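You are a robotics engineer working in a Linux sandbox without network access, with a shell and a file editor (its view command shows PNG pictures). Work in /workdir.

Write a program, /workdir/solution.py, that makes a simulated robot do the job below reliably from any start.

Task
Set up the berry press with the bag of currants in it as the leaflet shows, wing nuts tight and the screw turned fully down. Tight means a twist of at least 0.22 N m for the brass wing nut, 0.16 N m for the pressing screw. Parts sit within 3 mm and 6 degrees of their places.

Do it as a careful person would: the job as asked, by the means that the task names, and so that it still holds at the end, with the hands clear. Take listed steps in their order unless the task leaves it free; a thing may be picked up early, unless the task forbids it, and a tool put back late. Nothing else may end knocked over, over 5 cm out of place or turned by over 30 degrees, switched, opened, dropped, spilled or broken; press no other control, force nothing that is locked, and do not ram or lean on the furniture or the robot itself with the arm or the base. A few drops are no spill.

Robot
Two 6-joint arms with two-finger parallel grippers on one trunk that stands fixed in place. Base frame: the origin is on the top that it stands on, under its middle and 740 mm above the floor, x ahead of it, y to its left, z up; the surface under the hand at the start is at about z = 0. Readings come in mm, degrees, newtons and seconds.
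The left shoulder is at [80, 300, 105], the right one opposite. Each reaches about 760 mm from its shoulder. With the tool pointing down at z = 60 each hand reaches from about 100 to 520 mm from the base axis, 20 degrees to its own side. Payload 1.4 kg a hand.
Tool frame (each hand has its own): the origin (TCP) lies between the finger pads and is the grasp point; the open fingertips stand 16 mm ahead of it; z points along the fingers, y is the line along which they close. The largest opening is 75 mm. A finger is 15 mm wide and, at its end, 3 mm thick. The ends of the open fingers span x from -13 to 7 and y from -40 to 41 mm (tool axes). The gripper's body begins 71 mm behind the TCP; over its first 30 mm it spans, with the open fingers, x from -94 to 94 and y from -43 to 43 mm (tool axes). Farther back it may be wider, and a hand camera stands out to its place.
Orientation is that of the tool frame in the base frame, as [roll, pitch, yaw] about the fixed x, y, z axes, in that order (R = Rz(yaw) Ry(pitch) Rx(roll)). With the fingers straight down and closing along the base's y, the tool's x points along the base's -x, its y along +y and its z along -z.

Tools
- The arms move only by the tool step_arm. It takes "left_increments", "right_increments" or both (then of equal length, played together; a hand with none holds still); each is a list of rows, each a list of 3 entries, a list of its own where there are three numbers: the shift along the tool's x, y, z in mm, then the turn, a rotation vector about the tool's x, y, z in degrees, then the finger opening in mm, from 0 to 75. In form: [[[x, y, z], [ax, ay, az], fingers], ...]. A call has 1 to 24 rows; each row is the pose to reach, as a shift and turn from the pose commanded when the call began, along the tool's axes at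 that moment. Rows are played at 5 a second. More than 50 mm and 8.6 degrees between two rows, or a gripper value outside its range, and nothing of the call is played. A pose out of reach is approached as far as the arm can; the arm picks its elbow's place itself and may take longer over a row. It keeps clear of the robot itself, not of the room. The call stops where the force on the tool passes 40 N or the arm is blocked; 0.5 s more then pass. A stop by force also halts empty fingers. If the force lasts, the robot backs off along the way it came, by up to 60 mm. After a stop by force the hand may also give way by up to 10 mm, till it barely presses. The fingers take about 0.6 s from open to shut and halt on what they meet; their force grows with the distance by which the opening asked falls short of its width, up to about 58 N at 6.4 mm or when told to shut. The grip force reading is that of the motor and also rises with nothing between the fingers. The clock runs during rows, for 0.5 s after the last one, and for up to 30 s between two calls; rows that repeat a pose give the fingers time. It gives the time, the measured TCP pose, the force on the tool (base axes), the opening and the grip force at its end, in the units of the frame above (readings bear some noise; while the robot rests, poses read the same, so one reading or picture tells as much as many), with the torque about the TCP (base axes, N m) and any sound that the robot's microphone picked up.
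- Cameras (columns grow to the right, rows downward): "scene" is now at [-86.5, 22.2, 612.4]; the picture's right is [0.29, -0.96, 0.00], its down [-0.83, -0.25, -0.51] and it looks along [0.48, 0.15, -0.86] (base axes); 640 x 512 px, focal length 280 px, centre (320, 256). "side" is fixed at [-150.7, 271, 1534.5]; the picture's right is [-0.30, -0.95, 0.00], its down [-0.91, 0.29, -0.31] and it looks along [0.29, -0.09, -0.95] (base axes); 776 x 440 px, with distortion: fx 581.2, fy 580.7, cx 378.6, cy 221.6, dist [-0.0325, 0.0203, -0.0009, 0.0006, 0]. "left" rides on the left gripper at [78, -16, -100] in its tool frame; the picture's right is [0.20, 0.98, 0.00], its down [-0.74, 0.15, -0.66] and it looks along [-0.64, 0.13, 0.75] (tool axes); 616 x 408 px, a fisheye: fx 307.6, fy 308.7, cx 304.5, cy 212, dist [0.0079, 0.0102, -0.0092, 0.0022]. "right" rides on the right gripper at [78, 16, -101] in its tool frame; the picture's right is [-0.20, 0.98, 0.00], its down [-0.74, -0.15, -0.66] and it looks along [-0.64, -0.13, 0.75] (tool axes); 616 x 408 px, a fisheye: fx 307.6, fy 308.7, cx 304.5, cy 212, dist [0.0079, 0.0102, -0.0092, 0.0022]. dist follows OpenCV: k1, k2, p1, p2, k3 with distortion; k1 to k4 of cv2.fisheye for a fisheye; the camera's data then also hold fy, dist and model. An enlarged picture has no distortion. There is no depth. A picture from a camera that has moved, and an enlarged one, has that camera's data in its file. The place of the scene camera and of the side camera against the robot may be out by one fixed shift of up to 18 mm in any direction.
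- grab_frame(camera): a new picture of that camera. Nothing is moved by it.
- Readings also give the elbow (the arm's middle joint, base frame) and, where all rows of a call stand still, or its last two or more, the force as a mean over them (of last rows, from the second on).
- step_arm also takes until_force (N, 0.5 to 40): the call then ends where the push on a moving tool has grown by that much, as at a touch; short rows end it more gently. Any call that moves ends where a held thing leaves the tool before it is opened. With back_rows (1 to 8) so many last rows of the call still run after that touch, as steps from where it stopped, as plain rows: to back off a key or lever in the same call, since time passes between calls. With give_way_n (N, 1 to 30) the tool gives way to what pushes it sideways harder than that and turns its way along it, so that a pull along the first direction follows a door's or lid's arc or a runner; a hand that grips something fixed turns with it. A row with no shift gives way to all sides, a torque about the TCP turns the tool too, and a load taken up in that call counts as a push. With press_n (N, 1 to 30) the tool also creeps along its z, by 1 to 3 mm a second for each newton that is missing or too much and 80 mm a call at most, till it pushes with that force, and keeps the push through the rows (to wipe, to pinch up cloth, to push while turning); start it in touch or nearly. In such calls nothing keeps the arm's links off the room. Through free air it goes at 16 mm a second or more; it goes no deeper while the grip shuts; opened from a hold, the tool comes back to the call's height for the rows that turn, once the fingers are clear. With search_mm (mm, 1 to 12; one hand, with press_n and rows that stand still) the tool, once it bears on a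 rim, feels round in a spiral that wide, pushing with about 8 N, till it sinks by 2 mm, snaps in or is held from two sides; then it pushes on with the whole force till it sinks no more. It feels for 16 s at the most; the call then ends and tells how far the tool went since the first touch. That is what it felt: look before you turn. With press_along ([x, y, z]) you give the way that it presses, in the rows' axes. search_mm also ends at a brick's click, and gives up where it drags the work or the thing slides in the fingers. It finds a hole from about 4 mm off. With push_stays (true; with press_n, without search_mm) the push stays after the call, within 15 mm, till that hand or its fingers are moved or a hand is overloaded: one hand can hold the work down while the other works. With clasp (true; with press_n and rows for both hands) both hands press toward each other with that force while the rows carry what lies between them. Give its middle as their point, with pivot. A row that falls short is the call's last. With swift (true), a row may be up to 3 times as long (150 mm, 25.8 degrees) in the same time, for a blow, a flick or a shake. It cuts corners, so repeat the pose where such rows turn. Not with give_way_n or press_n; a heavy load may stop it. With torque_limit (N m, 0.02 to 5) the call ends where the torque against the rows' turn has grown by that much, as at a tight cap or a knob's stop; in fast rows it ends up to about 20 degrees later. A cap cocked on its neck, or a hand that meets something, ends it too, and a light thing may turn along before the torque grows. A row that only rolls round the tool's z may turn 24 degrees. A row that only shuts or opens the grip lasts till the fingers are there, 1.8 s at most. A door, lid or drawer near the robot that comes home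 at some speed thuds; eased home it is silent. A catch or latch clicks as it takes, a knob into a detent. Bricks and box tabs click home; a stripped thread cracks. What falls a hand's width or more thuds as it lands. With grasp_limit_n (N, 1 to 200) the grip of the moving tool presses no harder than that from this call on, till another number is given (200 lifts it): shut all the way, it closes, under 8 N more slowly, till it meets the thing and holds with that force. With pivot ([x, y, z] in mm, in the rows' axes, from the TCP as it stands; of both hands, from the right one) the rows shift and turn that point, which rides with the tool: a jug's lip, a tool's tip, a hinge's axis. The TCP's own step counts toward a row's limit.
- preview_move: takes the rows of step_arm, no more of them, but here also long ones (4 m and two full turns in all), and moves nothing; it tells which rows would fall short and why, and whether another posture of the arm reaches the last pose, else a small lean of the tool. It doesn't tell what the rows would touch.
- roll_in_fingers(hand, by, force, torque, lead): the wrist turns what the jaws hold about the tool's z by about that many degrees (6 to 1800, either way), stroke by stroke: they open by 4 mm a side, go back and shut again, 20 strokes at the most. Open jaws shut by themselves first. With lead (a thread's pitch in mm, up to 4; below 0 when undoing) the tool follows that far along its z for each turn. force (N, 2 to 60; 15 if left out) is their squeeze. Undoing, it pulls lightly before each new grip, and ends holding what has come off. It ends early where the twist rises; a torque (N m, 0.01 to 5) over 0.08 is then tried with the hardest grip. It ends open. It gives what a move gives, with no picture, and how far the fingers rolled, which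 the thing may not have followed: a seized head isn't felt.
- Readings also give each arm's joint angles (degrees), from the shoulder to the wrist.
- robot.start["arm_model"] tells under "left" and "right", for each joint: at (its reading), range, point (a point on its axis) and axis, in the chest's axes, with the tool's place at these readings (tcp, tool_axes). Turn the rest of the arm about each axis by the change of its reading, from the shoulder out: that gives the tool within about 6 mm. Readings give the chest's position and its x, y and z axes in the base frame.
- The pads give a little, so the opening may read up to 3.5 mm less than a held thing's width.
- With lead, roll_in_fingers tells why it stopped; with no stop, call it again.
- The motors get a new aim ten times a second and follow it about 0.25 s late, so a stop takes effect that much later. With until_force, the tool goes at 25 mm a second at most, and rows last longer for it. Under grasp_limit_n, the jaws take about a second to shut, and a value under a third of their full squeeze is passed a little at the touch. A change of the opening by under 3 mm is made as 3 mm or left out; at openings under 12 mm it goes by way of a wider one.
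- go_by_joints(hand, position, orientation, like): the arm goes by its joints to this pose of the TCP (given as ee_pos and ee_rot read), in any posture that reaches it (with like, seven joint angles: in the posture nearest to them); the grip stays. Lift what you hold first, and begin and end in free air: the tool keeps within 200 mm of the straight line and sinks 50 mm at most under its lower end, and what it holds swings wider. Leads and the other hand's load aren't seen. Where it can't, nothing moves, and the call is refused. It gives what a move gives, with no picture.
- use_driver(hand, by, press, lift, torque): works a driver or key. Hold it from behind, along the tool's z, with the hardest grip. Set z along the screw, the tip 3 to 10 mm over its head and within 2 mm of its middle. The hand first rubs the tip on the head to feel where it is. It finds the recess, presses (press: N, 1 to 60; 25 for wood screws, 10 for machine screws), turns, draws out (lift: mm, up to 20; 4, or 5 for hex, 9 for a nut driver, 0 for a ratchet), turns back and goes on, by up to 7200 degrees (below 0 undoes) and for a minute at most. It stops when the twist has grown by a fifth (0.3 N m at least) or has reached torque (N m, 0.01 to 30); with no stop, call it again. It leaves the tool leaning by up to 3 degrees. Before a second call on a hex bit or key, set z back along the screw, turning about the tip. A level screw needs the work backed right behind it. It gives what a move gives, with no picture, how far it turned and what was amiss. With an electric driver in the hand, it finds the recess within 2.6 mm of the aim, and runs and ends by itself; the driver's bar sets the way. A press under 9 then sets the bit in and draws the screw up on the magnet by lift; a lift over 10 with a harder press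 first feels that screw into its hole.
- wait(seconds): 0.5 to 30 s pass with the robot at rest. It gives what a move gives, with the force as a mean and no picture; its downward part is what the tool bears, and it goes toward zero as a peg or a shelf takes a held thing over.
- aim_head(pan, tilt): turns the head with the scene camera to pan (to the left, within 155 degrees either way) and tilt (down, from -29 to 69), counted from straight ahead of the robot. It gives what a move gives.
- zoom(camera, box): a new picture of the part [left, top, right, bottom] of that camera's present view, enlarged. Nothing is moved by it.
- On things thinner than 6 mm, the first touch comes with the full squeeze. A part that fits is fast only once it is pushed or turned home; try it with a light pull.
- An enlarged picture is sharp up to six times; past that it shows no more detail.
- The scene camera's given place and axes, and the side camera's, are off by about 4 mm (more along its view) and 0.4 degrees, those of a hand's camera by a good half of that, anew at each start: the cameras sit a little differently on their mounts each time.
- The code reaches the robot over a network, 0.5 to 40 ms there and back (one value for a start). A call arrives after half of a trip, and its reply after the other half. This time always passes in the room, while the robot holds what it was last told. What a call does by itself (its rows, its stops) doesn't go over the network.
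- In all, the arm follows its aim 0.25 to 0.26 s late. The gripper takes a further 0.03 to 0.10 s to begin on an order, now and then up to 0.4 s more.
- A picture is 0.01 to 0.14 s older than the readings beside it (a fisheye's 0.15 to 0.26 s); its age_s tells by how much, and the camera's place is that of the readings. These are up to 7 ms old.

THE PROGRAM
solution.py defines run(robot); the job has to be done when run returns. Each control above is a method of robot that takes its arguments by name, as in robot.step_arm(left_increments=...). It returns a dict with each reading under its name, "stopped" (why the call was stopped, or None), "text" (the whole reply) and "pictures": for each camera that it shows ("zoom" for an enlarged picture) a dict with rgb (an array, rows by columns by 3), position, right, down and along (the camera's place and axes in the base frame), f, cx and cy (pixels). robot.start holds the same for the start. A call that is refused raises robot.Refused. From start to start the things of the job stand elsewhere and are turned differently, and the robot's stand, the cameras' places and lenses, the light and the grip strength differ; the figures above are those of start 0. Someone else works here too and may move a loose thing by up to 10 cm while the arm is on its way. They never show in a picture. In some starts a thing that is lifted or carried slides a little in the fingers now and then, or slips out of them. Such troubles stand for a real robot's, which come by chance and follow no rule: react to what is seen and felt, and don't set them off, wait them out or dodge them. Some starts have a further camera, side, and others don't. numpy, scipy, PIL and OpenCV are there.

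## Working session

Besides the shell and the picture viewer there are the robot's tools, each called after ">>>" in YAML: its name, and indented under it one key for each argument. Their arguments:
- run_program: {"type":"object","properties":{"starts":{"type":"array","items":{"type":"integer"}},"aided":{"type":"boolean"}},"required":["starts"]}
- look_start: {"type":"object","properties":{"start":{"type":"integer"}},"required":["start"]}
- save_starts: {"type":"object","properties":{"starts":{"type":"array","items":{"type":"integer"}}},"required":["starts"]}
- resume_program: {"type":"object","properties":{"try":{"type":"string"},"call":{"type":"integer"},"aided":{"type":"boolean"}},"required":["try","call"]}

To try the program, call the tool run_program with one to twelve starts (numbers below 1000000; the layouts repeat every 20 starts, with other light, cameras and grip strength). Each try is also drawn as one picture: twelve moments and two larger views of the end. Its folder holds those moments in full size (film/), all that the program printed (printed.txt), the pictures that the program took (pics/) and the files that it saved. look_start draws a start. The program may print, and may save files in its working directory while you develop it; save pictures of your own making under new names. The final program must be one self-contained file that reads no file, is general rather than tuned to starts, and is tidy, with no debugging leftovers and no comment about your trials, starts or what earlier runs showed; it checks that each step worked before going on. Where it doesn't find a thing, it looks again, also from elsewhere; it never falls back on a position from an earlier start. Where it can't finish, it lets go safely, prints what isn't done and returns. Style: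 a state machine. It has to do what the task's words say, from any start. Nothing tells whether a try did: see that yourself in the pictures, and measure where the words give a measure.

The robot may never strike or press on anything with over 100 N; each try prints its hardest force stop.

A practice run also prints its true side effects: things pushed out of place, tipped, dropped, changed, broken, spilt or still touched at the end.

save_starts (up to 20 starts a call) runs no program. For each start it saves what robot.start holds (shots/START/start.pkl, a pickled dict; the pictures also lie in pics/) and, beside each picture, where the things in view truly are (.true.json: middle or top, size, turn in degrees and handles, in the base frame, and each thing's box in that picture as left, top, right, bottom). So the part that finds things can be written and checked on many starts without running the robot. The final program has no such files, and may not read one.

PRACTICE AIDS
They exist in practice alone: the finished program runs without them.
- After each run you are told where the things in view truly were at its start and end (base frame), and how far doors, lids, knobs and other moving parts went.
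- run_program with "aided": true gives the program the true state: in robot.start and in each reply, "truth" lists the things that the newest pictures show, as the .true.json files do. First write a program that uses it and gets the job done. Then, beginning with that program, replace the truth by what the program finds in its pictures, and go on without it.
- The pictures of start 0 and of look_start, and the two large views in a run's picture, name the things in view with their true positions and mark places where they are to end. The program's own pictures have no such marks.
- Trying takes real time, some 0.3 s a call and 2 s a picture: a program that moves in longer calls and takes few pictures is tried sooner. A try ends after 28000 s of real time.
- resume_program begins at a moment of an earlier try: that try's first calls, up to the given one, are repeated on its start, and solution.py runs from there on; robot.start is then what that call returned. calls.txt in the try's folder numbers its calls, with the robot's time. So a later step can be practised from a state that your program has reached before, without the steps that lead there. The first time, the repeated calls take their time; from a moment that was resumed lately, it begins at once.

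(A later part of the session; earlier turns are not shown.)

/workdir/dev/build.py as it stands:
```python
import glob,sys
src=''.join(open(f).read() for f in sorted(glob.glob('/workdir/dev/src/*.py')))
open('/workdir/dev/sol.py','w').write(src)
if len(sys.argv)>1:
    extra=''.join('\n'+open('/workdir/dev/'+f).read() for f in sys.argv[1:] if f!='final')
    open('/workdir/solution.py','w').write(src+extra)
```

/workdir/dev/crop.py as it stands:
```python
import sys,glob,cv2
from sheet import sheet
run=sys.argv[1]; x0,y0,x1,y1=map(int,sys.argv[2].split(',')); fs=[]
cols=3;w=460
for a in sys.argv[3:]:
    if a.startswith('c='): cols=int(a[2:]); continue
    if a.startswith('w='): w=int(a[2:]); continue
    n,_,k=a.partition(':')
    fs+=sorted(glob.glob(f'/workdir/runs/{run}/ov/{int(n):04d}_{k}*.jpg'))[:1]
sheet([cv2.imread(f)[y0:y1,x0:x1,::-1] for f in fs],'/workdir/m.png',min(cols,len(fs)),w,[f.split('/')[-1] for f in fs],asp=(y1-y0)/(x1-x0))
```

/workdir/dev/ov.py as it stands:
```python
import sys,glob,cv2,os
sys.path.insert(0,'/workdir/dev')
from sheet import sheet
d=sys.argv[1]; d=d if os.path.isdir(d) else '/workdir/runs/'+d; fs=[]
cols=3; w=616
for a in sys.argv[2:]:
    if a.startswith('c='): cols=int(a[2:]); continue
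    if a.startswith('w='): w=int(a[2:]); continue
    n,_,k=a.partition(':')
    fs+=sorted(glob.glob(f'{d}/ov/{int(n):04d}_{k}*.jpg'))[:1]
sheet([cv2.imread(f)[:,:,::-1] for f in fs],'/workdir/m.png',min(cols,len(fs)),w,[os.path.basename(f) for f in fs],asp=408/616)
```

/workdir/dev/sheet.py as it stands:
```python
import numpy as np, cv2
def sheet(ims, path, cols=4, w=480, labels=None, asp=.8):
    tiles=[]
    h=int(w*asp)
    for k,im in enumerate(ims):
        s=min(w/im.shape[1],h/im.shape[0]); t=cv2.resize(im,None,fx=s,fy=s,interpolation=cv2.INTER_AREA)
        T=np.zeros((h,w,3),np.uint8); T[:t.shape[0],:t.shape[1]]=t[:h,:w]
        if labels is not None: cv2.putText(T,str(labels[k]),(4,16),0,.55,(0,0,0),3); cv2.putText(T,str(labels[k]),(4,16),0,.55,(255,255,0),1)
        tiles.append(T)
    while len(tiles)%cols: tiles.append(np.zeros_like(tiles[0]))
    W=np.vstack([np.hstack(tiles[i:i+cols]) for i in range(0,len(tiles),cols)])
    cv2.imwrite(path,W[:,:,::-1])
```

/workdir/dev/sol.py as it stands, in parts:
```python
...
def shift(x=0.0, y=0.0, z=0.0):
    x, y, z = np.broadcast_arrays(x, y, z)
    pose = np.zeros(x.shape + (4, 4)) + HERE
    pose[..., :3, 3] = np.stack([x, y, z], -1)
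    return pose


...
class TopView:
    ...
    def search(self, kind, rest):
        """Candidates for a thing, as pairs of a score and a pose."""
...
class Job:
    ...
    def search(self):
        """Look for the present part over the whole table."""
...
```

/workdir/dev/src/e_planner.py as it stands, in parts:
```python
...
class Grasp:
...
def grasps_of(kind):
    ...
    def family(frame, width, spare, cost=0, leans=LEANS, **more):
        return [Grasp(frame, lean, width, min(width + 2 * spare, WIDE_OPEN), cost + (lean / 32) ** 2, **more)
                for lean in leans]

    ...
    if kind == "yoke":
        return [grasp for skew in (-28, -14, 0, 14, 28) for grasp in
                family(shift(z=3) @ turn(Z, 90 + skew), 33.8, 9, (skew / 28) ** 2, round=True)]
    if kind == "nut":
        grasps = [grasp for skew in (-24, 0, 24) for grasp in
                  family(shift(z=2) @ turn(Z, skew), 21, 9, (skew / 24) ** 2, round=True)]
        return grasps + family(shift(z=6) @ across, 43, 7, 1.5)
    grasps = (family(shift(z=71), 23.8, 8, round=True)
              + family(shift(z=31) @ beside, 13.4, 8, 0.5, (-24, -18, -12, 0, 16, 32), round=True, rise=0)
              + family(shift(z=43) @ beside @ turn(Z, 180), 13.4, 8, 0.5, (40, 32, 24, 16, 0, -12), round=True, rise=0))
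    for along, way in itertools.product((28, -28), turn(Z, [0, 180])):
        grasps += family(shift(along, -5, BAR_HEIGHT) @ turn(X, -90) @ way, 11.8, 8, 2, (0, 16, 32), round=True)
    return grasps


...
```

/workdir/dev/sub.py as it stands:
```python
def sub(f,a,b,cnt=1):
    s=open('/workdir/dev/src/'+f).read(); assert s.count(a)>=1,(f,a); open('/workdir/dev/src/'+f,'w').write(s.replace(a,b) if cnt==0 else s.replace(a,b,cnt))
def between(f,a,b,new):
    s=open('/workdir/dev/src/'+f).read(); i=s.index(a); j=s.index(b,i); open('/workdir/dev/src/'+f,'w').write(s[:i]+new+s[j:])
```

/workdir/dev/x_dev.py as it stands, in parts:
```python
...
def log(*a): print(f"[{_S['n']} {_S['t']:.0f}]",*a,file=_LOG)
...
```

View /workdir/m.png

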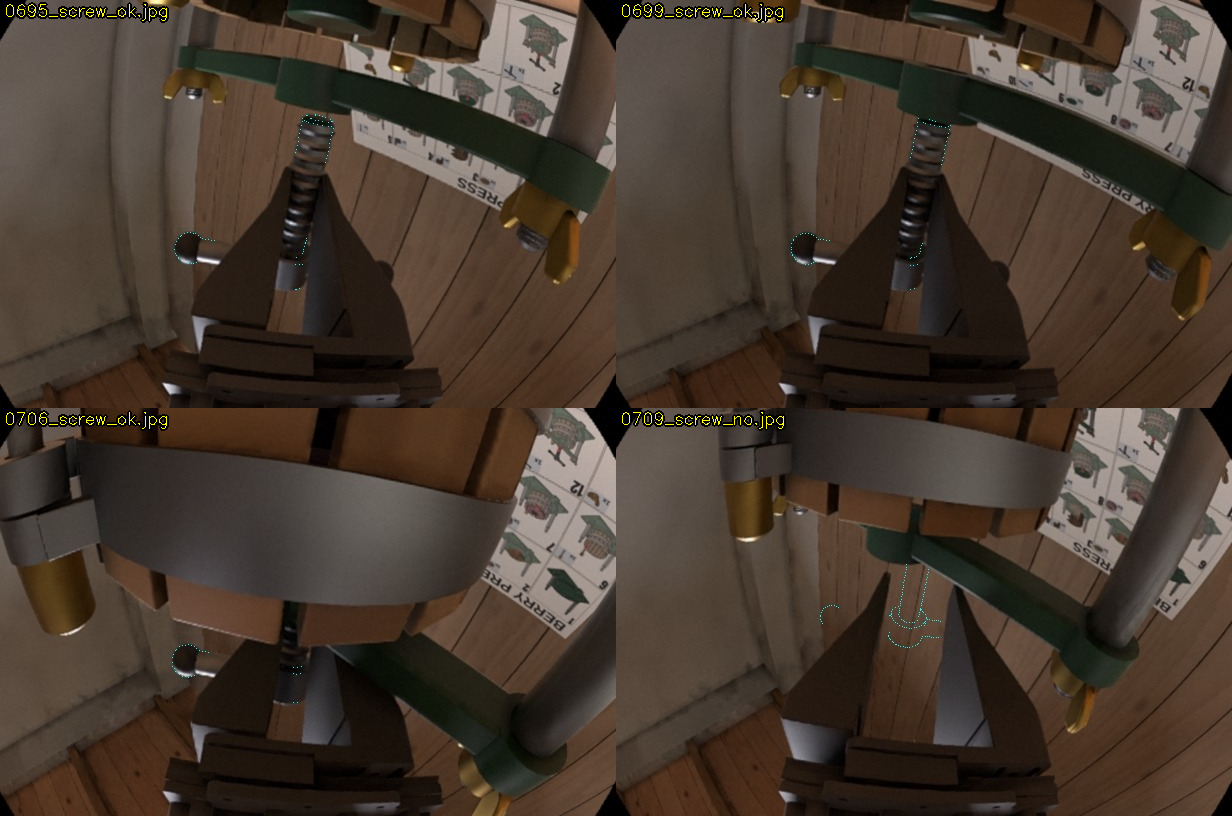

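```bash
cd /workdir/dev; export OMP_NUM_THREADS=1; for r in 027_start21 027_start24; do a=$(grep -m1 "== fit | screw" ../runs/$r/log.txt | sed 's/\[\([0-9]*\).*/\1/'); b=$(grep -m1 "== prepare_screw" ../runs/$r/log.txt | sed 's/\[\([0-9]*\).*/\1/'); grep "approach | screw" ../runs/$r/log.txt; W=170 ./tr $r $a $b "screw"; done; python3 crop.py 027_start23 200,40,420,200 699:screw 701:screw 703:screw; grep -h "see . yoke" ../runs/027_start23/log.txt | tail -5 | cut -c1-170
```

```text
[613 904] == approach | screw screw right lean 0 w13.4 cost 4.8 final False wall 1189
[634 940] == approach | screw screw left lean -12 w13.4 cost 1.3 final True wall 1230
[678 1011] == approach | screw screw right lean 40 w23.8 cost 2.0 final True wall 1348
 => r screw OK q0.85 78.1 125.0 34.0
[627 926] == fit | screw screw
[628 928] >r 6r 4.6 1.6 26.7 | 1.0 -0.8 -0.3 g0 F -0.4 2.8 -1.3 gap 14.0 57.8  => r screw OK q0.79 83.8 120.9 8.1
[629 928] == release | screw screw
[630 929] >r 1r 0.0 0.0 0.0 g29 F 0.1 4.1 -0.4 gap 29.7 0.0 
[631 931] >r 5r -0.4 0.8 -39.8 | -0.1 0.2 -0.0 g29 F -0.3 0.8 -2.1 gap 29.7 0.1  => r screw OK q0.58 82.8 120.9 6.6
[632 931] == plan | screw screw
[633 937] >r 24r 428.0 540.7 -183.3 | -45.2 -18.6 -171.5 g29 F -1.1 3.2 -4.1 gap 29.7 0.0 
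[634 940] >r 15r 358.7 -334.8 -97.8 | 49.0 -0.7 80.6 g29 F 2.6 5.9 -2.8 gap 29.7 0.0 
[634 940] == approach | screw screw left lean -12 w13.4 cost 1.3 final True
[635 946] >l 24r 621.0 -134.2 -389.7 | 48.0 26.4 111.2 g29 F 4.2 -0.8 1.4 gap 29.7 0.0 
[636 948] >l 7r 203.2 -59.4 7.8 | -5.3 10.8 36.1 g29 F 1.0 -2.7 -0.2 gap 29.7 0.0  => l screw OK q0.53 83.8 121.0 5.9
[637 948] == grasp | screw screw
[638 950] >l 5r -0.4 -0.1 25.2 | -0.2 0.6 -0.5 g29 F -0.4 0.1 1.1 gap 29.7 0.0  => l screw OK q0.56 84.3 121.1 6.3
[640 951] >l 5r 0.6 -0.6 18.0 | 0.3 0.8 -0.1 g29 F -0.5 -1.3 1.1 gap 29.7 0.0  => l screw OK q0.54 84.4 121.4 6.7
[642 953] >l 3r 0.0 0.0 0.0 g0 grasp_limit_n=60 F -0.5 1.8 -1.3 gap 14.0 58.5 
[643 954] >l 4r 3.0 0.1 -24.8 g0 F 0.4 -0.9 -4.2 gap 14.0 57.9  => l screw OK q0.65 83.7 119.9 32.9
[644 954] == carry | screw screw
[645 959] >l 18r -233.2 -74.9 -208.3 | 19.7 -87.1 23.5 g0 F -0.7 0.2 0.2 gap 14.0 58.0  => l screw OK q0.75 2.3 6.0 166.4 -1.5 4.2 -149.4
[646 959] == fit | screw screw
[647 960] >l 5r 2.2 -4.5 1.1 | 0.1 -2.9 0.0 g0 F -0.3 0.6 -0.2 gap 14.0 57.8  => l screw OK q0.68 -1.5 2.2 162.8 -0.6 2.6 -149.8
[649 962] >l 6r -2.9 0.8 0.6 | -0.2 -1.8 -0.2 g0 F -0.7 0.3 -0.8 gap 14.0 58.0  => l screw OK q0.71 -0.5 1.0 164.6 -0.3 0.4 -149.8
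[651 964] >l 3r 8.1 0.5 1.6 | -0.1 -0.3 0.1 g0 until_force=14 F -1.9 3.8 2.6 gap 14.0 58.5  => l screw OK q0.68 -0.1 0.0 160.6 -0.6 0.5 -150.1
[653 965] >l 2r 3.1 -1.0 0.4 | 0.0 -0.9 0.1 g0 until_force=14 F -1.4 2.4 2.0 gap 14.0 57.5  => l screw OK q0.66 0.6 -1.3 160.4 -0.7 0.8 -150.4
[655 966] >l 3r -6.2 -1.6 1.2 | 0.3 -1.1 -0.2 g0 F -0.9 3.4 -2.3 gap 14.0 58.0 
[656 984] >l 4r 0.0 0.0 0.0 g0 press_n=6 search_mm=3 press_along=[1. 0. 0.1] F -2.6 4.7 5.5 gap 14.0 58.2 the left tool went since the first touch: [-2.3, 1.3, -1.4] => l
[658 986] >l 3r -7.4 3.1 -5.7 | -1.3 5.6 0.3 g0 F -3.3 5.5 2.9 gap 14.0 58.0 
[659 987] >l 3r -12.7 0.1 0.5 g0 F -2.1 3.4 -0.2 gap 14.0 57.9 
[659 987] !! Trouble the screw does not go into its place
[659 987] == recover | screw screw => l screw OK q0.73 -0.4 -0.9 156.6 -1.1 0.2 -149.7
[660 987] == carry | screw screw
[661 989] >l 9r -21.8 0.7 -2.9 | 0.3 -0.4 0.8 g0 F 2.4 -3.8 -0.8 gap 14.0 57.8  => l screw OK q0.64 -5.7 10.0 160.0 -2.9 7.6 -150.3
[662 989] == fit | screw screw
[663 991] >l 6r -3.9 -0.5 5.9 | -0.7 -5.4 0.1 g0 F -1.2 2.0 1.2 gap 14.0 58.2  => l screw OK q0.63 -2.8 4.7 158.7 -1.5 2.8 -150.1
[665 993] >l 7r -6.5 0.3 2.8 | -0.3 -2.0 0.4 g0 F -0.1 0.3 0.0 gap 14.0 57.7  => l screw OK q0.64 -0.3 2.4 160.5 -0.8 3.0 -149.7
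[667 995] >l 6r -4.8 -0.1 0.2 | 0.0 -2.1 -0.1 g0 F 0.4 0.2 0.2 gap 14.0 57.9  => l screw OK q0.71 -0.9 3.3 165.5 -0.7 2.0 -149.7
[669 997] >l 6r -0.5 -0.4 1.7 | 0.1 -1.6 -0.0 g0 F -0.3 1.0 -0.2 gap 14.0 57.8  => l screw OK q0.65 0.3 0.3 166.1 -0.4 0.6 -149.6
[671 998] >l 3r 9.5 -0.3 -0.7 | 0.2 -0.5 0.2 g0 until_force=14 F 0.5 0.7 0.4 gap 14.0 57.9  => l screw OK q0.67 -0.2 -0.7 159.0 -0.2 -1.1 -149.7
[672 998] == release | screw screw
[673 999] >l 2r -2.6 0.2 1.1 | -0.3 -0.6 -0.1 g0 F 0.5 0.9 -0.3 gap 14.0 57.6 
[674 1000] >l 1r 0.0 -0.0 0.0 g29 F -0.1 1.2 -0.1 gap 29.0 0.1 
[675 1002] >l 5r -6.3 1.1 -38.2 | -0.0 -1.5 -0.2 g29 F 2.3 -4.3 -2.0 gap 29.0 0.0 
[675 1002] == check | screw screw => l screw OK q0.70 0.5 1.0 150.0 8.2 -25.7 -148.3
[676 1002] == plan | screw screw
[677 1008] >l 24r -113.1 431.5 -719.7 | -124.1 16.3 -16.8 g29 F -0.2 -2.8 -1.2 gap 29.0 0.1 
[678 1011] >l 14r 147.6 381.7 -195.1 | -46.2 25.7 -33.3 g29 F 0.9 -2.4 0.1 gap 29.0 0.0 
[678 1011] == approach | screw screw right lean 40 w23.8 cost 2.0 final True
[679 1016] >r 24r 527.8 177.9 -536.7 | -76.3 -19.3 -110.8 g40 F 0.3 -0.8 -1.8 gap 39.9 0.0 
[680 1018] >r 5r 30.0 103.0 -77.3 | -10.8 -8.8 -19.2 g40 F 0.0 -3.0 -3.0 gap 39.9 0.1  => r screw OK q0.78 1.5 -0.3 149.9 -21.0 -6.7 29.9
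[681 1018] == grasp | screw screw
[682 1019] >r 4r 4.0 6.7 16.8 | 1.5 -0.2 -1.7 g40 F 0.6 -1.0 1.4 gap 39.9 0.1  => r screw OK q0.70 1.7 -0.6 149.9 -21.4 -6.7 30.0
[684 1021] >r 4r 3.8 5.5 16.6 | 0.1 -0.5 -0.6 g40 F -0.1 2.2 2.7 gap 39.9 0.0  => r screw OK q0.68 1.8 -0.7 150.1 -21.5 -6.7 30.1
[686 1022] >r 2r 0.8 -0.9 -0.4 | 0.1 0.1 0.1 g40 F 0.7 2.4 2.9 gap 39.9 0.0  => r screw OK q0.67 1.9 -0.7 150.2 -21.6 -6.8 30.1
[688 1023] >r 3r 0.0 0.0 -0.0 g0 grasp_limit_n=60 F 0.3 2.0 2.5 gap 22.8 57.9 
[689 1024] >r 4r -14.1 -10.2 -18.0 g0 F 0.0 -3.2 -4.6 gap 22.8 58.0  => r screw OK q0.66 -0.6 -1.6 171.9 -21.8 -6.4 30.5
[690 1024] == carry | screw screw
[691 1027] >r 10r 0.7 -34.4 0.6 | -16.9 -1.5 14.6 g0 F -0.6 0.1 -1.0 gap 22.8 57.9  => r screw OK q0.69 -4.1 -3.7 178.5 -0.4 0.7 30.6
[692 1027] == fit | screw screw
[693 1029] >r 5r 4.4 0.8 12.0 | 0.2 -0.7 0.5 g0 F 1.1 1.1 0.1 gap 22.8 58.0  => r screw OK q0.67 0.6 -1.1 165.2 -0.7 0.1 30.3
[695 1031] >r 5r -0.7 0.4 -0.6 | -0.4 -0.2 0.5 g0 F 2.3 2.4 0.4 gap 22.8 58.2  => r screw OK q0.66 0.2 -1.1 164.7 -0.4 0.1 29.8
[697 1032] >r 5r -1.3 0.7 -0.7 | -0.3 -0.2 0.0 g0 F 1.3 1.2 0.8 gap 22.8 58.0  => r screw OK q0.65 1.0 1.0 166.8 -0.1 -0.1 30.0
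[699 1034] >r 3r 6.7 0.3 7.2 | -0.2 0.0 -0.1 g0 until_force=14 F 2.2 2.1 -1.1 gap 22.8 57.7  => r screw OK q0.68 0.8 1.7 155.8 0.8 0.0 30.1
[700 1034] == release | screw screw
[701 1035] >r 1r 0.0 0.0 0.0 g40 F -0.5 1.0 -0.2 gap 39.5 0.2 
[702 1036] >r 5r -18.3 -1.1 -37.3 | -0.0 -1.4 0.5 g40 F -1.9 -1.3 -3.2 gap 39.5 0.1 
[702 1036] == check | screw screw => r screw OK q0.82 2.7 3.9 154.2 1.5 -0.1 30.2
[703 1036] == plan | screw screw
[703 1036] == prepare_screw | screw screw

[692 1056] == approach | screw screw right lean -12 w13.4 cost 1.3 final True wall 1408
[751 1151] == approach | screw screw left lean 24 w13.4 cost 3.4 final True wall 1541
 => r screw OK q0.66 -1.5 -9.1 166.4 -4.0 0.0 -29.3
[708 1077] == fit | screw screw
[709 1079] >r 6r 0.9 2.3 6.5 | 0.6 -3.3 1.0 g0 F 0.2 0.2 -0.4 gap 14.1 54.2  => r screw OK q0.67 -0.1 -1.4 164.8 -1.1 0.2 -29.6
[711 1080] >r 3r 8.2 0.3 2.1 | 0.5 -1.0 0.1 g0 until_force=14 F -2.2 -2.8 3.9 gap 14.1 53.7  => r screw OK q0.62 1.2 -0.2 159.7 0.1 0.5 -29.7
[713 1081] >r 2r 2.4 -0.2 0.7 | 0.4 -0.4 -0.2 g0 until_force=14 F -1.2 -5.0 2.8 gap 14.1 53.6  => r screw OK q0.67 2.6 1.0 160.0 0.7 0.4 -29.6
[715 1082] >r 2r -5.6 -0.7 1.1 | -0.3 -0.9 0.4 g0 F -2.8 -3.3 -3.2 gap 14.1 53.9 
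[716 1101] >r 4r 0.0 0.0 0.0 g0 press_n=6 search_mm=3 press_along=[1. 0. 0.1] F -2.4 -3.7 4.9 gap 14.1 54.0 the right tool went since the first touch: [0.5, 2.9, -1.4] =>
[717 1101] == release | screw screw
[718 1102] >r 1r 0.0 0.0 0.0 g29 F 2.1 2.5 6.0 gap 29.1 0.1 
[719 1104] >r 5r 9.4 1.3 -40.8 | -0.1 2.3 -0.6 g29 F 1.0 3.3 1.4 gap 29.1 0.1 heard: thud, thud
[719 1104] == check | screw screw => r screw NO q0.32 6.4 13.7 156.3 -0.0 -0.0 -29.7
[721 1109] >r 21r -98.4 1.1 -68.6 | 16.7 57.1 80.6 g29 F -4.5 -4.2 -3.5 gap 29.1 0.0  => r screw OK q0.37 0.7 -0.5 123.8 -1.9 0.6 115.8
[722 1109] == plan | screw screw
[722 1109] == prepare_screw | screw screw

[697 1011]     see l yoke OK q0.71 n256 inn 0.2 -0.4 0.3 -0.1 -0.5 0.2 | on press 0.7 0.2 0.7 -0.0 -1.4 0.3 | press 0.7 0.2 144.6 -0.0 -1.4 0.3
[699 1012]     see l yoke OK q0.72 n256 inn -0.0 0.1 -0.2 -0.0 0.9 0.1 | on press 0.6 0.3 0.7 -0.1 -1.1 0.3 | press 0.6 0.3 144.6 -0.1 -1.1 0.3
[701 1014]     see l yoke OK q0.66 n251 inn 0.3 -0.3 0.0 -0.1 0.6 0.0 | on press 0.7 0.2 0.7 -0.1 -0.9 0.3 | press 0.7 0.2 144.6 -0.1 -0.9 0.3
[703 1015]     see l yoke OK q0.68 n257 inn 0.2 -0.0 -0.0 -0.0 0.3 -0.1 | on press 0.7 0.2 0.7 -0.1 -0.9 0.2 | press 0.7 0.2 144.6 -0.1 -0.9 0.2
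[706 1029]     see l yoke OK q0.46 n69 inn 1.2 0.8 2.1 -1.0 -0.8 0.7 | on press 0.6 0.5 0.8 -0.1 -0.9 0.2 | press 0.6 0.5 144.7 -0.1 -0.9 0.2
```

View /workdir/m.png

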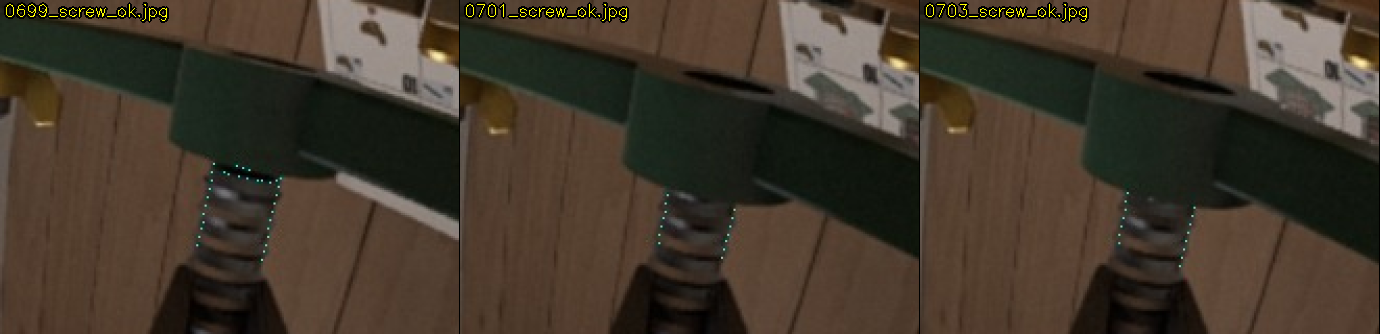

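```bash
cd /workdir/dev; export OMP_NUM_THREADS=1; W=210 ./lg 027_start21 649 662 "see . (press|yoke)" | sed 's/ n[0-9]* inn/ inn/; s/ gap.*58.[0-9]//'; python3 ov.py 027_start21 650:screw 654:screw 657:screw 660:screw c=2 w=616
```

```text
[649 962] >l 6r -2.9 0.8 0.6 | -0.2 -1.8 -0.2 g0 @ 294.4 -95.3 211.2 F -0.7 0.3 -0.8 M 0.06 0.06 0.02 
[650 962] see l screw OK q0.71 inn -0.0 -1.6 -0.9 -1.4 -0.5 -0.2 | press -0.5 1.0 164.6 -0.3 0.4 -149.8
[651 964] >l 3r 8.1 0.5 1.6 | -0.1 -0.3 0.1 g0 until_force=14 @ 294.2 -97.0 206.6 F -1.9 3.8 2.6 M 0.17 0.10 -0.05 
[652 964] see l screw OK q0.68 inn -0.1 -0.1 -0.5 -1.7 -0.2 -0.4 | press -0.1 0.0 160.6 -0.6 0.5 -150.1
[653 965] >l 2r 3.1 -1.0 0.4 | 0.0 -0.9 0.1 g0 until_force=14 @ 293.9 -98.7 206.3 F -1.4 2.4 2.0 M 0.15 0.11 -0.07 gap 14.0 57.5 
[654 965] see l screw OK q0.66 inn -0.5 0.4 -0.6 -2.3 -0.2 -0.7 | press 0.6 -1.3 160.4 -0.7 0.8 -150.4
[655 966] >l 3r -6.2 -1.6 1.2 | 0.3 -1.1 -0.2 g0 @ 293.2 -101.0 207.5 F -0.9 3.4 -2.3 M 0.01 0.00 -0.03 
[656 984] >l 4r 0.0 0.0 0.0 g0 press_n=6 search_mm=3 press_along=[1. 0. 0.1] @ 292.7 -101.1 201.8 F -2.6 4.7 5.5 M -0.01 0.01 0.04 the left tool went since the first touch: [-2.3, 1.3, -1.4]
[657 984] see l screw OK q0.57 inn 0.3 2.8 1.8 -3.6 -0.1 0.1 | press 2.6 -9.9 161.6 2.1 -7.4 -151.1
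[658 986] >l 3r -7.4 3.1 -5.7 | -1.3 5.6 0.3 g0 @ 292.2 -96.5 198.6 F -3.3 5.5 2.9 M -0.22 -0.05 -0.04 
[659 987] >l 3r -12.7 0.1 0.5 g0 @ 292.7 -96.5 199.8 F -2.1 3.4 -0.2 M -0.24 -0.06 -0.02 gap 14.0 57.9 
[659 987] !! Trouble the screw does not go into its place
[659 987] == recover | screw screw wall 1308
[660 987] see l screw OK q0.73 inn 0.4 -1.7 0.7 4.0 -0.5 -0.3 | press -0.4 -0.9 156.6 -1.1 0.2 -149.7
[660 987] == carry | screw screw wall 1309
[661 989] >l 9r -21.8 0.7 -2.9 | 0.3 -0.4 0.8 g0 @ 290.6 -92.1 205.9 F 2.4 -3.8 -0.8 M -0.08 0.00 -0.04 gap 14.0 57.8 
[662 989] see l screw OK q0.64 inn 0.7 -4.9 -3.0 -4.0 -1.2 -0.7 | press -5.7 10.0 160.0 -2.9 7.6 -150.3
[662 989] == fit | screw screw wall 1315
```

View /workdir/m.png

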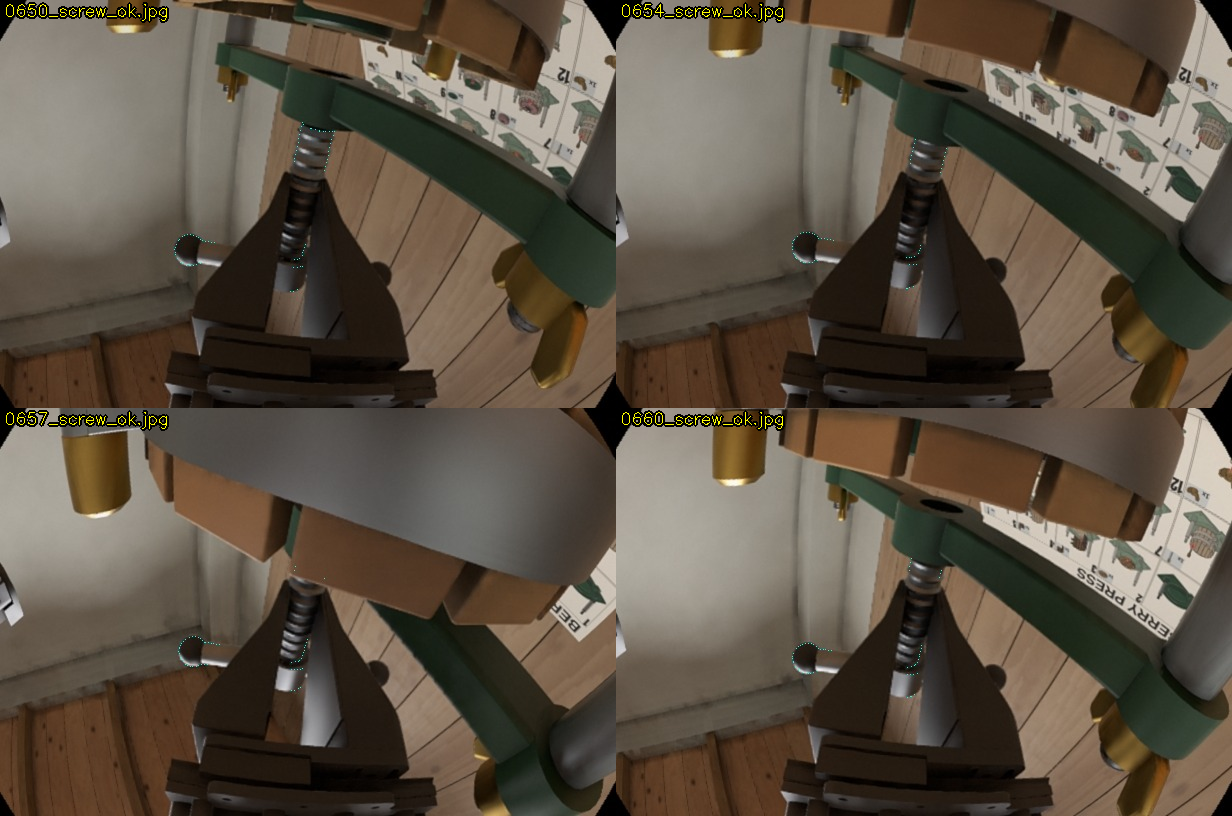

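```bash
cd /workdir/dev; export OMP_NUM_THREADS=1; cat t5.py t15.py; cat > e1.py <<'E'
from sub import *
sub('e_planner.py','''              + family(shift(z=31) @ beside, 13.4, 8, 0.5, (-24, -18, -12, 0, 16, 32), round=True, rise=0)
''','''              + family(shift(z=31) @ beside, 13.4, 8, 6, (-24, -18, -12, 0, 16, 32), round=True, rise=0)
''')
E
python3 e1.py; python3 build.py x_dev.py; time python3 t5.py screw $(seq 0 19) 2>&1 | cut -c1-200
```

```text
from offl import *
import sys
PR={0:(350,150),1:(300,-100),2:(350,250),3:(350,50),4:(350,200),5:(350,-50),6:(350,150),7:(350,-250),8:(350,250),9:(350,50),10:(350,-50),11:(300,0),12:(350,50),13:(350,-50),14:(350,50),15:(350,-150),16:(350,-50),17:(350,200),18:(350,200),19:(350,-50)}
def world(s):
    b=Belief(); b.joints={h:park_joints(h) for h in SIDE}
    for n,T in truth(s).items(): b.put(n,'table',T,np.zeros(6))
    b.put('press','table',shift(*PR[s]),np.zeros(6))
    for n in ('pin 1','pin 2','screw'):
        if n in b.places and 'holder' in b.places and tilt_of(b.pose(n))<10: b.put(n,'holder',b.relative(n,'holder'),np.zeros(6))
    return b
def job(b):
    j=Job.__new__(Job); j.belief=b; j.done={}; j.seats={}; j.banned=[]; j.take_hand=lambda h:None; return j
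def walk(s,only='all',b=None):
    b=b or world(s); j=job(b); t0=time.time(); out=[]
    for step in STEPS:
        k=step.kind; txt=''; n=next(n for n in PARTS if n.startswith(k) and n not in j.done.values())
        if not any(x.startswith(k) and x not in j.done.values() for x in b.places): out.append(n+' ?'); j.done[step.title]=n; j.seats[step.title]=step.seat; b.put(n,'press',step.seat,np.zeros(6)); continue
        for it in range(4 if only=='all' or k in only else 0):
            try: j.plan()
            except Trouble: txt+='NONE'; break
            m=j.move; n=j.name; h=m.hand
            txt+=f"{h[0]}{m.grasp.lean}"+(f"w{m.grasp.width:.0f}z{m.grasp.frame[2,3]:.0f}" if k in('grid','screw') else '')+f"({m.cost:.1f})"
            if Room(b,h).route(b.joints_for(h,j.grasping(HOVER)),m.grasp.opening) is None: txt+='[NOPICK]'
            b.joints[h]=b.joints_for(h,shift(z=m.lift)@j.grasping())
            r=Room(b,h,[n]).route(b.joints_for(h,j.target(j.way[0])@m.grasp.tool),m.grasp.width,apply(inv(m.grasp.tool),kind_of(n).shape.cloud(7)))
            txt+='[NOWAY]' if r is None else ''
            b.joints[h]=park_joints(h)
            if m.final: break
            b.put(n,'table',m.seat,np.zeros(6)); txt+='>'
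        b.put(n,'press',step.seat,np.zeros(6)); j.name=n
        if step.travel and txt:
            try:
                t=(plan_strokes if k=='nut' else plan_stirring)(b,n,step.travel); txt+=f"/{t.hand[0]}{t.first-t.last:.0f}"
                j.turning=t; j.hand=t.hand
                q=b.joints_for(t.hand,t.tools(shift(*b.pose(n)[:3,3])@shift(z=ENTRY_HEIGHT),t.entry))
                if joint_room(q)<2 or Room(b,t.hand).route(q,54*(k=='nut')) is None: txt+='[NOENTRY]'
            except Trouble: txt+='/NOTURN'
        b.put(n,'press',step.seat@shift(z=-step.travel),np.zeros(6)); j.done[step.title]=n; j.seats[step.title]=step.seat
        if txt: out.append(k[:2]+':'+txt)
    print(s,' '.join(out),round(time.time()-t0),flush=True)
if __name__=='__main__':
  for s in map(int,sys.argv[2:]): walk(s,sys.argv[1])
from t5 import *
# random layouts: same neighbourhoods, random shifts and turns
def cloud(b,n): return apply(b.pose(n),kind_of(n).shape.cloud(4))[:,:2]
for seed in range(int(sys.argv[1]),int(sys.argv[2])):
    r=np.random.default_rng(seed); b=world(seed%20)
    for n in [n for n in THINGS if n in b.places and n!='press' and b.places[n].parent=='table']:
        T=b.pose(n); m=b.middle(n)
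        O=cKDTree(np.vstack([cloud(b,o) for o in b.places if o!=n and b.places[o].parent!=n]+[MAST.cloud(8)[:,:2][MAST.cloud(8)[:,2]<60]]+[shoulder(h)[:2,3]+ball(60,HERE)[0][:,:2] for h in SIDE]))
        for _ in range(50):
            d=r.uniform(-60,60,2); P=shift(*(m[:2]+d))@turn(Z,r.uniform(0,360) if n not in('holder','half 1','half 2') else r.uniform(-30,30))@shift(*-m[:2])@T
            c=apply(P,kind_of(n).shape.cloud(4))[:,:2]; mm=c.mean(0); dd=min(norm(mm-shoulder(h)[:2,3]) for h in SIDE)
            if O.query(c)[0].min()>9 and 170<dd<560 and 60<mm[0]<590: b.put(n,'table',P,np.zeros(6)); break
    pos={n:(b.middle(n)[:2].round(),yaw_of(b.pose(n)).round()) for n in b.places}
    pickle.dump(b,open(f'/tmp/w{seed}.pkl','wb'))
    walk(seed,'all',b)
0 sc:r40w13z43(5.1)/l0 1
1 sc:r-12w13z43(7.0)>l32w13z43(3.4)/r0 4
2 sc:r-12w13z31(7.0)/l0 2
3 sc:r0w12z77(7.0)>l24w13z43(2.9)/l0 2
4 sc:l16w13z43(2.9)/l0 1
5 sc:r24w13z43(3.2)/r0 1
6 sc:r-12w13z31(7.4)/l0 2
7 sc:r40w13z43(5.6)/r0 2
8 sc:l40w13z43(6.9)/l0 1
9 sc:l32w13z43(3.3)/l0 1
10 sc:r32w24z71(4.1)/r0 1
11 sc:l40w13z43(4.4)/l0 1
12 sc:r40w13z43(5.1)/l0 1
13 sc:r24w13z43(3.0)/r0 1
14 sc:l24w13z43(2.9)/l0 1
15 sc:r16w12z77(8.2)>r40w13z43(4.0)/r0 3
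16 sc:r16w13z43(4.4)/r0 1
17 sc:r0w12z77(6.9)>l16w13z43(2.8)/l0 3
18 sc:l32w12z77(7.5)>l16w13z43(3.0)/l0 2
19 sc:r24w13z43(3.0)/r0 1
real	0m30.997s
user	0m28.920s
sys	0m1.219s
```

```bash
cd /workdir/dev; export OMP_NUM_THREADS=1; cat > e1.py <<'E'
from sub import *
sub('e_planner.py','''              + family(shift(z=31) @ beside, 13.4, 8, 6, (-24, -18, -12, 0, 16, 32), round=True, rise=0)
''','')
E
python3 e1.py; python3 build.py x_dev.py; python3 t5.py screw 1 2 3 6 8 | cut -c1-200; sed -i "s/walk(seed,'all',b)/walk(seed,sys.argv[3] if len(sys.argv)>3 else 'all',b)/" t15.py; (python3 t15.py 0 20 screw > o1.txt &  python3 t15.py 20 40 screw > o2.txt; wait); cat o1.txt o2.txt | tr '\n' ';'; grep -n "refused" -B4 ../runs/027_start24/log.txt | cut -c1-420 | grep -v "see " | head -8
```

```text
1 sc:r-12w13z43(7.0)>l32w13z43(3.4)/r0 4
2 sc:r0w13z43(8.3)>l40w13z43(4.9)/l0 1
3 sc:r0w12z77(7.0)>l24w13z43(2.9)/l0 1
6 sc:r0w12z77(8.0)>l40w13z43(4.0)/l0 1
8 sc:l40w13z43(6.9)/l0 1
0 sc:l40w13z43(4.4)/l0 1;1 sc:r-12w13z43(7.0)>l32w13z43(3.4)/r0 3;2 sc:r0w13z43(8.2)>l40w13z43(4.9)/l0 1;3 sc:r40w13z43(5.4)/l0 1;4 sc:l16w13z43(2.8)/l0 1;5 sc:r24w13z43(3.2)/r0 1;6 sc:r0w12z77(7.9)>l40w13z43(4.0)/l0 2;7 sc:r0w13z43(8.3)>r40w13z43(4.9)/r0 4;8 sc:l32w12z77(9.7)>l40w13z43(5.1)/l0 2;9 sc:r0w12z77(6.9)>l24w13z43(2.9)/l0 2;10 sc:r32w24z71(2.4)/r0 0;11 sc:l32w13z43(4.4)/l0 1;12 sc:r0w12z77(7.2)>l24w13z43(3.0)/l0 3;13 sc:r24w13z43(3.2)/r0 1;14 sc:l24w13z43(3.0)/l0 1;15 sc:r40w13z43(4.3)/r0 1;16 sc:r24w13z43(3.0)/r0 1;17 sc:r0w13z43(6.2)>l16w13z43(2.9)/l0 2;18 sc:r40w13z43(7.3)>l24w13z43(3.0)/l0 2;19 sc:r-12w13z43(6.3)>r24w13z43(2.9)/r0 4;20 sc:r40w13z43(5.4)/l0 1;21 sc:r-12w13z43(7.0)>l32w13z43(3.4)/r0 3;22 sc:r-12w13z43(8.5)>l40w13z43(4.9)/l0 1;23 sc:r40w13z43(4.7)/l0 0;24 sc:l16w13z43(4.1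)/l0 0;25 sc:r24w13z43(3.4)/r0 1;26 sc:r0w12z77(8.0)>l40w13z43(4.0)/l0 2;27 sc:r0w12z77(9.1)>r40w13z43(4.9)/r0 4;28 sc:l32w12z77(9.7)>l40w13z43(5.1)/l0 2;29 sc:l24w13z43(3.2)/l0 1;30 sc:r32w24z71(3.4)/r0 1;31 sc:r40w13z43(4.2)/l0 1;32 sc:r0w12z77(6.9)>l24w13z43(2.9)/l0 2;33 sc:r24w13z43(3.4)/r0 1;34 sc:l24w13z43(2.9)/l0 1;35 sc:NONE/r0 1;36 sc:r0w12z77(6.9)>r24w13z43(2.9)/r0 2;37 sc:r0w13z43(6.3)>l24w13z43(2.9)/l0 2;38 sc:l40w13z43(3.9)/l0 1;39 sc:r16w12z77(7.2)>r24w13z43(3.0)/r0 4;823-[475 643]   > step_arm l 1r 0.0 0.0 0.0 | 0.0 0.0 0.0 g54  @ 354.3 304.4 185.4 F -3.0 -0.5 -3.0 M -0.02 -0.05 0.07 gap 54.3 0.1  
826-[476 643] == wind | left nut nut 1  wall 922
827:[476 643] !! Trouble a move was refused: row 1 steps farther than a row can; nothing moved
--
976-[577 831]   > step_arm l 1r 0.0 0.0 0.0 | 0.0 0.0 0.0 g54  @ 359.6 92.3 193.5 F -3.8 0.8 -2.4 M 0.01 -0.01 0.07 gap 54.3 0.1  
979-[578 831] == wind | right nut nut 2  wall 1141
980:[578 831] !! Trouble a move was refused: row 1 steps farther than a row can; nothing moved
```

```bash
cd /workdir/dev; export OMP_NUM_THREADS=1; for r in 027_start24 021_start0 026_start7; do a=$(grep "== carry | screw" ../runs/$r/log.txt | tail -1| sed 's/\[\([0-9]*\).*/\1/'); b=$(grep "== stir" ../runs/$r/log.txt | head -1 | sed 's/\[\([0-9]*\).*/\1/'); grep "approach | screw" ../runs/$r/log.txt | tail -1; [ -n "$a" ] && W=170 ./tr $r $a $((a+16)) "screw"; done; python3 ov.py 027_start24 769:screw 771:screw 773:screw 775:screw 776:screw 778:screw c=2; ls ../runs/027_start24/ov | grep screw | tail -40 | head -24 | tr '\n' ' '
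```

```text
[751 1151] == approach | screw screw left lean 24 w13.4 cost 3.4 final True wall 1541
 => l screw OK q0.68 552.1 425.9 25.2
[760 1164] == carry | screw screw
[761 1170] >l 24r 151.5 -92.4 -314.0 | -62.0 -13.6 159.5 g0 F -0.2 0.0 -1.7 gap 13.8 53.8 
[762 1172] >l 5r -29.9 -10.1 6.5 | 1.1 0.9 11.2 g0 F -0.4 -0.5 -0.4 gap 13.8 54.0  => l screw OK q0.80 -0.6 -2.2 172.6 -1.0 0.6 -61.0
[763 1172] == fit | screw screw
[764 1174] >l 5r -6.4 -1.1 3.9 | 0.9 0.7 -0.4 g0 F -0.4 -0.6 -1.4 gap 13.8 54.3  => l screw OK q0.80 0.2 -0.5 165.1 -0.1 0.3 -60.2
[766 1175] >l 3r -7.7 -0.2 3.7 | 0.0 0.2 -0.2 g0 until_force=14 F -0.7 -4.4 -1.4 gap 13.8 53.8  => l screw OK q0.79 0.7 0.6 158.1 0.2 -0.2 -60.2
[767 1175] == release | screw screw
[768 1176] >l 1r 0.0 0.0 0.0 g29 F -0.1 -0.4 -0.9 gap 29.7 0.1 
[769 1178] >l 5r 2.4 2.3 -40.0 | -1.1 0.8 0.0 g29 F -0.4 -2.0 0.9 gap 29.7 0.1 
[769 1178] == check | screw screw => l screw OK q0.73 2.9 1.7 154.8 1.6 -0.3 -60.0
[770 1178] == plan | screw screw
[770 1178] == prepare_screw | screw screw
[771 1181] >l 1r 0.0 -0.0 0.0 g0 grasp_limit_n=10 F -0.9 -2.8 0.7 gap 0.0 14.3 
[772 1186] >l 22r 44.0 -33.1 16.6 | 36.7 -48.4 -134.8 g0 F -2.7 0.9 -3.3 gap 0.0 14.4  => l screw OK q0.77 -0.6 -1.2 155.6 0.9 1.5 119.9
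[774 1188] >l 5r 18.6 -6.0 24.3 | 0.2 0.6 -0.3 g0 F 1.4 -0.9 3.4 gap 0.0 14.2  => l screw OK q0.76 -0.2 -1.6 155.5 0.6 1.5 119.7
[775 1188] == stir | screw screw
[776 1189] >l 3r -5.2 41.4 9.6 | -0.5 0.3 0.4 g0 F -3.8 -0.6 -3.9 gap 0.0 13.8 

0695_screw_ok.jpg 0697_screw_ok.jpg 0699_screw_ok.jpg 0701_screw_ok.jpg 0703_screw_ok.jpg 0706_screw_ok.jpg 0708_screw_ok.jpg 0710_screw_ok.jpg 0712_screw_ok.jpg 0714_screw_ok.jpg 0717_screw_ok.jpg 0720_screw_no.jpg 0722_screw_ok.jpg 0728_screw_ok.jpg 0730_screw_no.jpg 0730_screw_ok.jpg 0734_screw_no.jpg 0753_screw_ok.jpg 0755_screw_ok.jpg 0757_screw_ok.jpg 0760_screw_ok.jpg 0763_screw_ok.jpg 0765_screw_ok.jpg 0767_screw_ok.jpg 
```

```bash
cd /workdir/dev; cat > qstat.py <<'E'
import sys,re,glob,numpy as np,collections
D=collections.defaultdict(list)
for f in sum([glob.glob(f'/workdir/runs/{a}/log.txt') for a in sys.argv[1:]],[]):
    for l in open(f):
        m=re.search(r'see (.) (\w+).* (OK|NO) q(\S+) n(\d+).*\| on (\w+)',l)
        if m and int(m[5])>30: D[m[2],'s' if m[1]=='s' else {'left':'hand','right':'hand'}.get(m[6],m[6])].append(float(m[4]))
for k,v in sorted(D.items()): print(k,len(v),np.percentile(v,[0,2,10,50,90]).round(2))
E
python3 qstat.py '027_start2[134]' '02[0-6]_start[07]'
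```

```text
('bag', 'hand') 46 [0.5  0.53 0.55 0.72 0.9 ]
('bag', 'press') 7 [0.82 0.82 0.83 0.87 0.93]
('bag', 'table') 31 [0.49 0.51 0.52 0.57 0.65]
('disc', 'hand') 61 [0.43 0.44 0.46 0.57 0.65]
('disc', 'press') 31 [0.5  0.51 0.52 0.6  0.69]
('disc', 'table') 16 [0.61 0.61 0.62 0.7  0.76]
('foot', 's') 10 [0.78 0.78 0.78 0.94 0.96]
('grid', 'hand') 25 [0.52 0.54 0.57 0.67 0.72]
('grid', 'press') 30 [0.7  0.7  0.74 0.8  0.86]
('grid', 'table') 19 [0.47 0.47 0.49 0.64 0.68]
('half', 'hand') 79 [0.56 0.57 0.6  0.68 0.76]
('half', 'press') 584 [0.27 0.32 0.55 0.67 0.77]
('half', 'table') 31 [0.57 0.58 0.58 0.71 0.8 ]
('holder', 's') 5 [0.78 0.78 0.78 0.88 0.91]
('holder', 'table') 96 [0.5  0.55 0.64 0.84 0.91]
('nut', 'hand') 39 [0.6  0.62 0.65 0.7  0.76]
('nut', 'press') 235 [0.53 0.57 0.62 0.73 0.81]
('nut', 's') 9 [0.7  0.7  0.7  0.71 0.71]
('nut', 'table') 31 [0.66 0.66 0.67 0.74 0.81]
('pin', 'hand') 136 [0.43 0.55 0.59 0.8  0.9 ]
('pin', 'holder') 41 [0.73 0.78 0.82 0.85 0.91]
('pin', 'press') 101 [0.41 0.46 0.56 0.71 0.87]
('pin', 's') 10 [0.56 0.59 0.69 0.78 0.84]
('press', 's') 5 [0.78 0.78 0.79 0.8  0.83]
('press', 'table') 918 [0.55 0.62 0.68 0.77 0.86]
('screw', 'hand') 48 [0.57 0.57 0.62 0.67 0.79]
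('screw', 'holder') 29 [0.14 0.14 0.15 0.18 0.21]
('screw', 'press') 84 [0.19 0.29 0.39 0.72 0.78]
('screw', 's') 12 [0.1  0.1  0.11 0.52 0.7 ]
('screw', 'table') 30 [0.18 0.19 0.4  0.54 0.66]
('yoke', 'hand') 100 [0.42 0.5  0.65 0.68 0.74]
('yoke', 'press') 42 [0.37 0.42 0.57 0.76 0.8 ]
('yoke', 'table') 20 [0.61 0.62 0.65 0.7  0.84]
```

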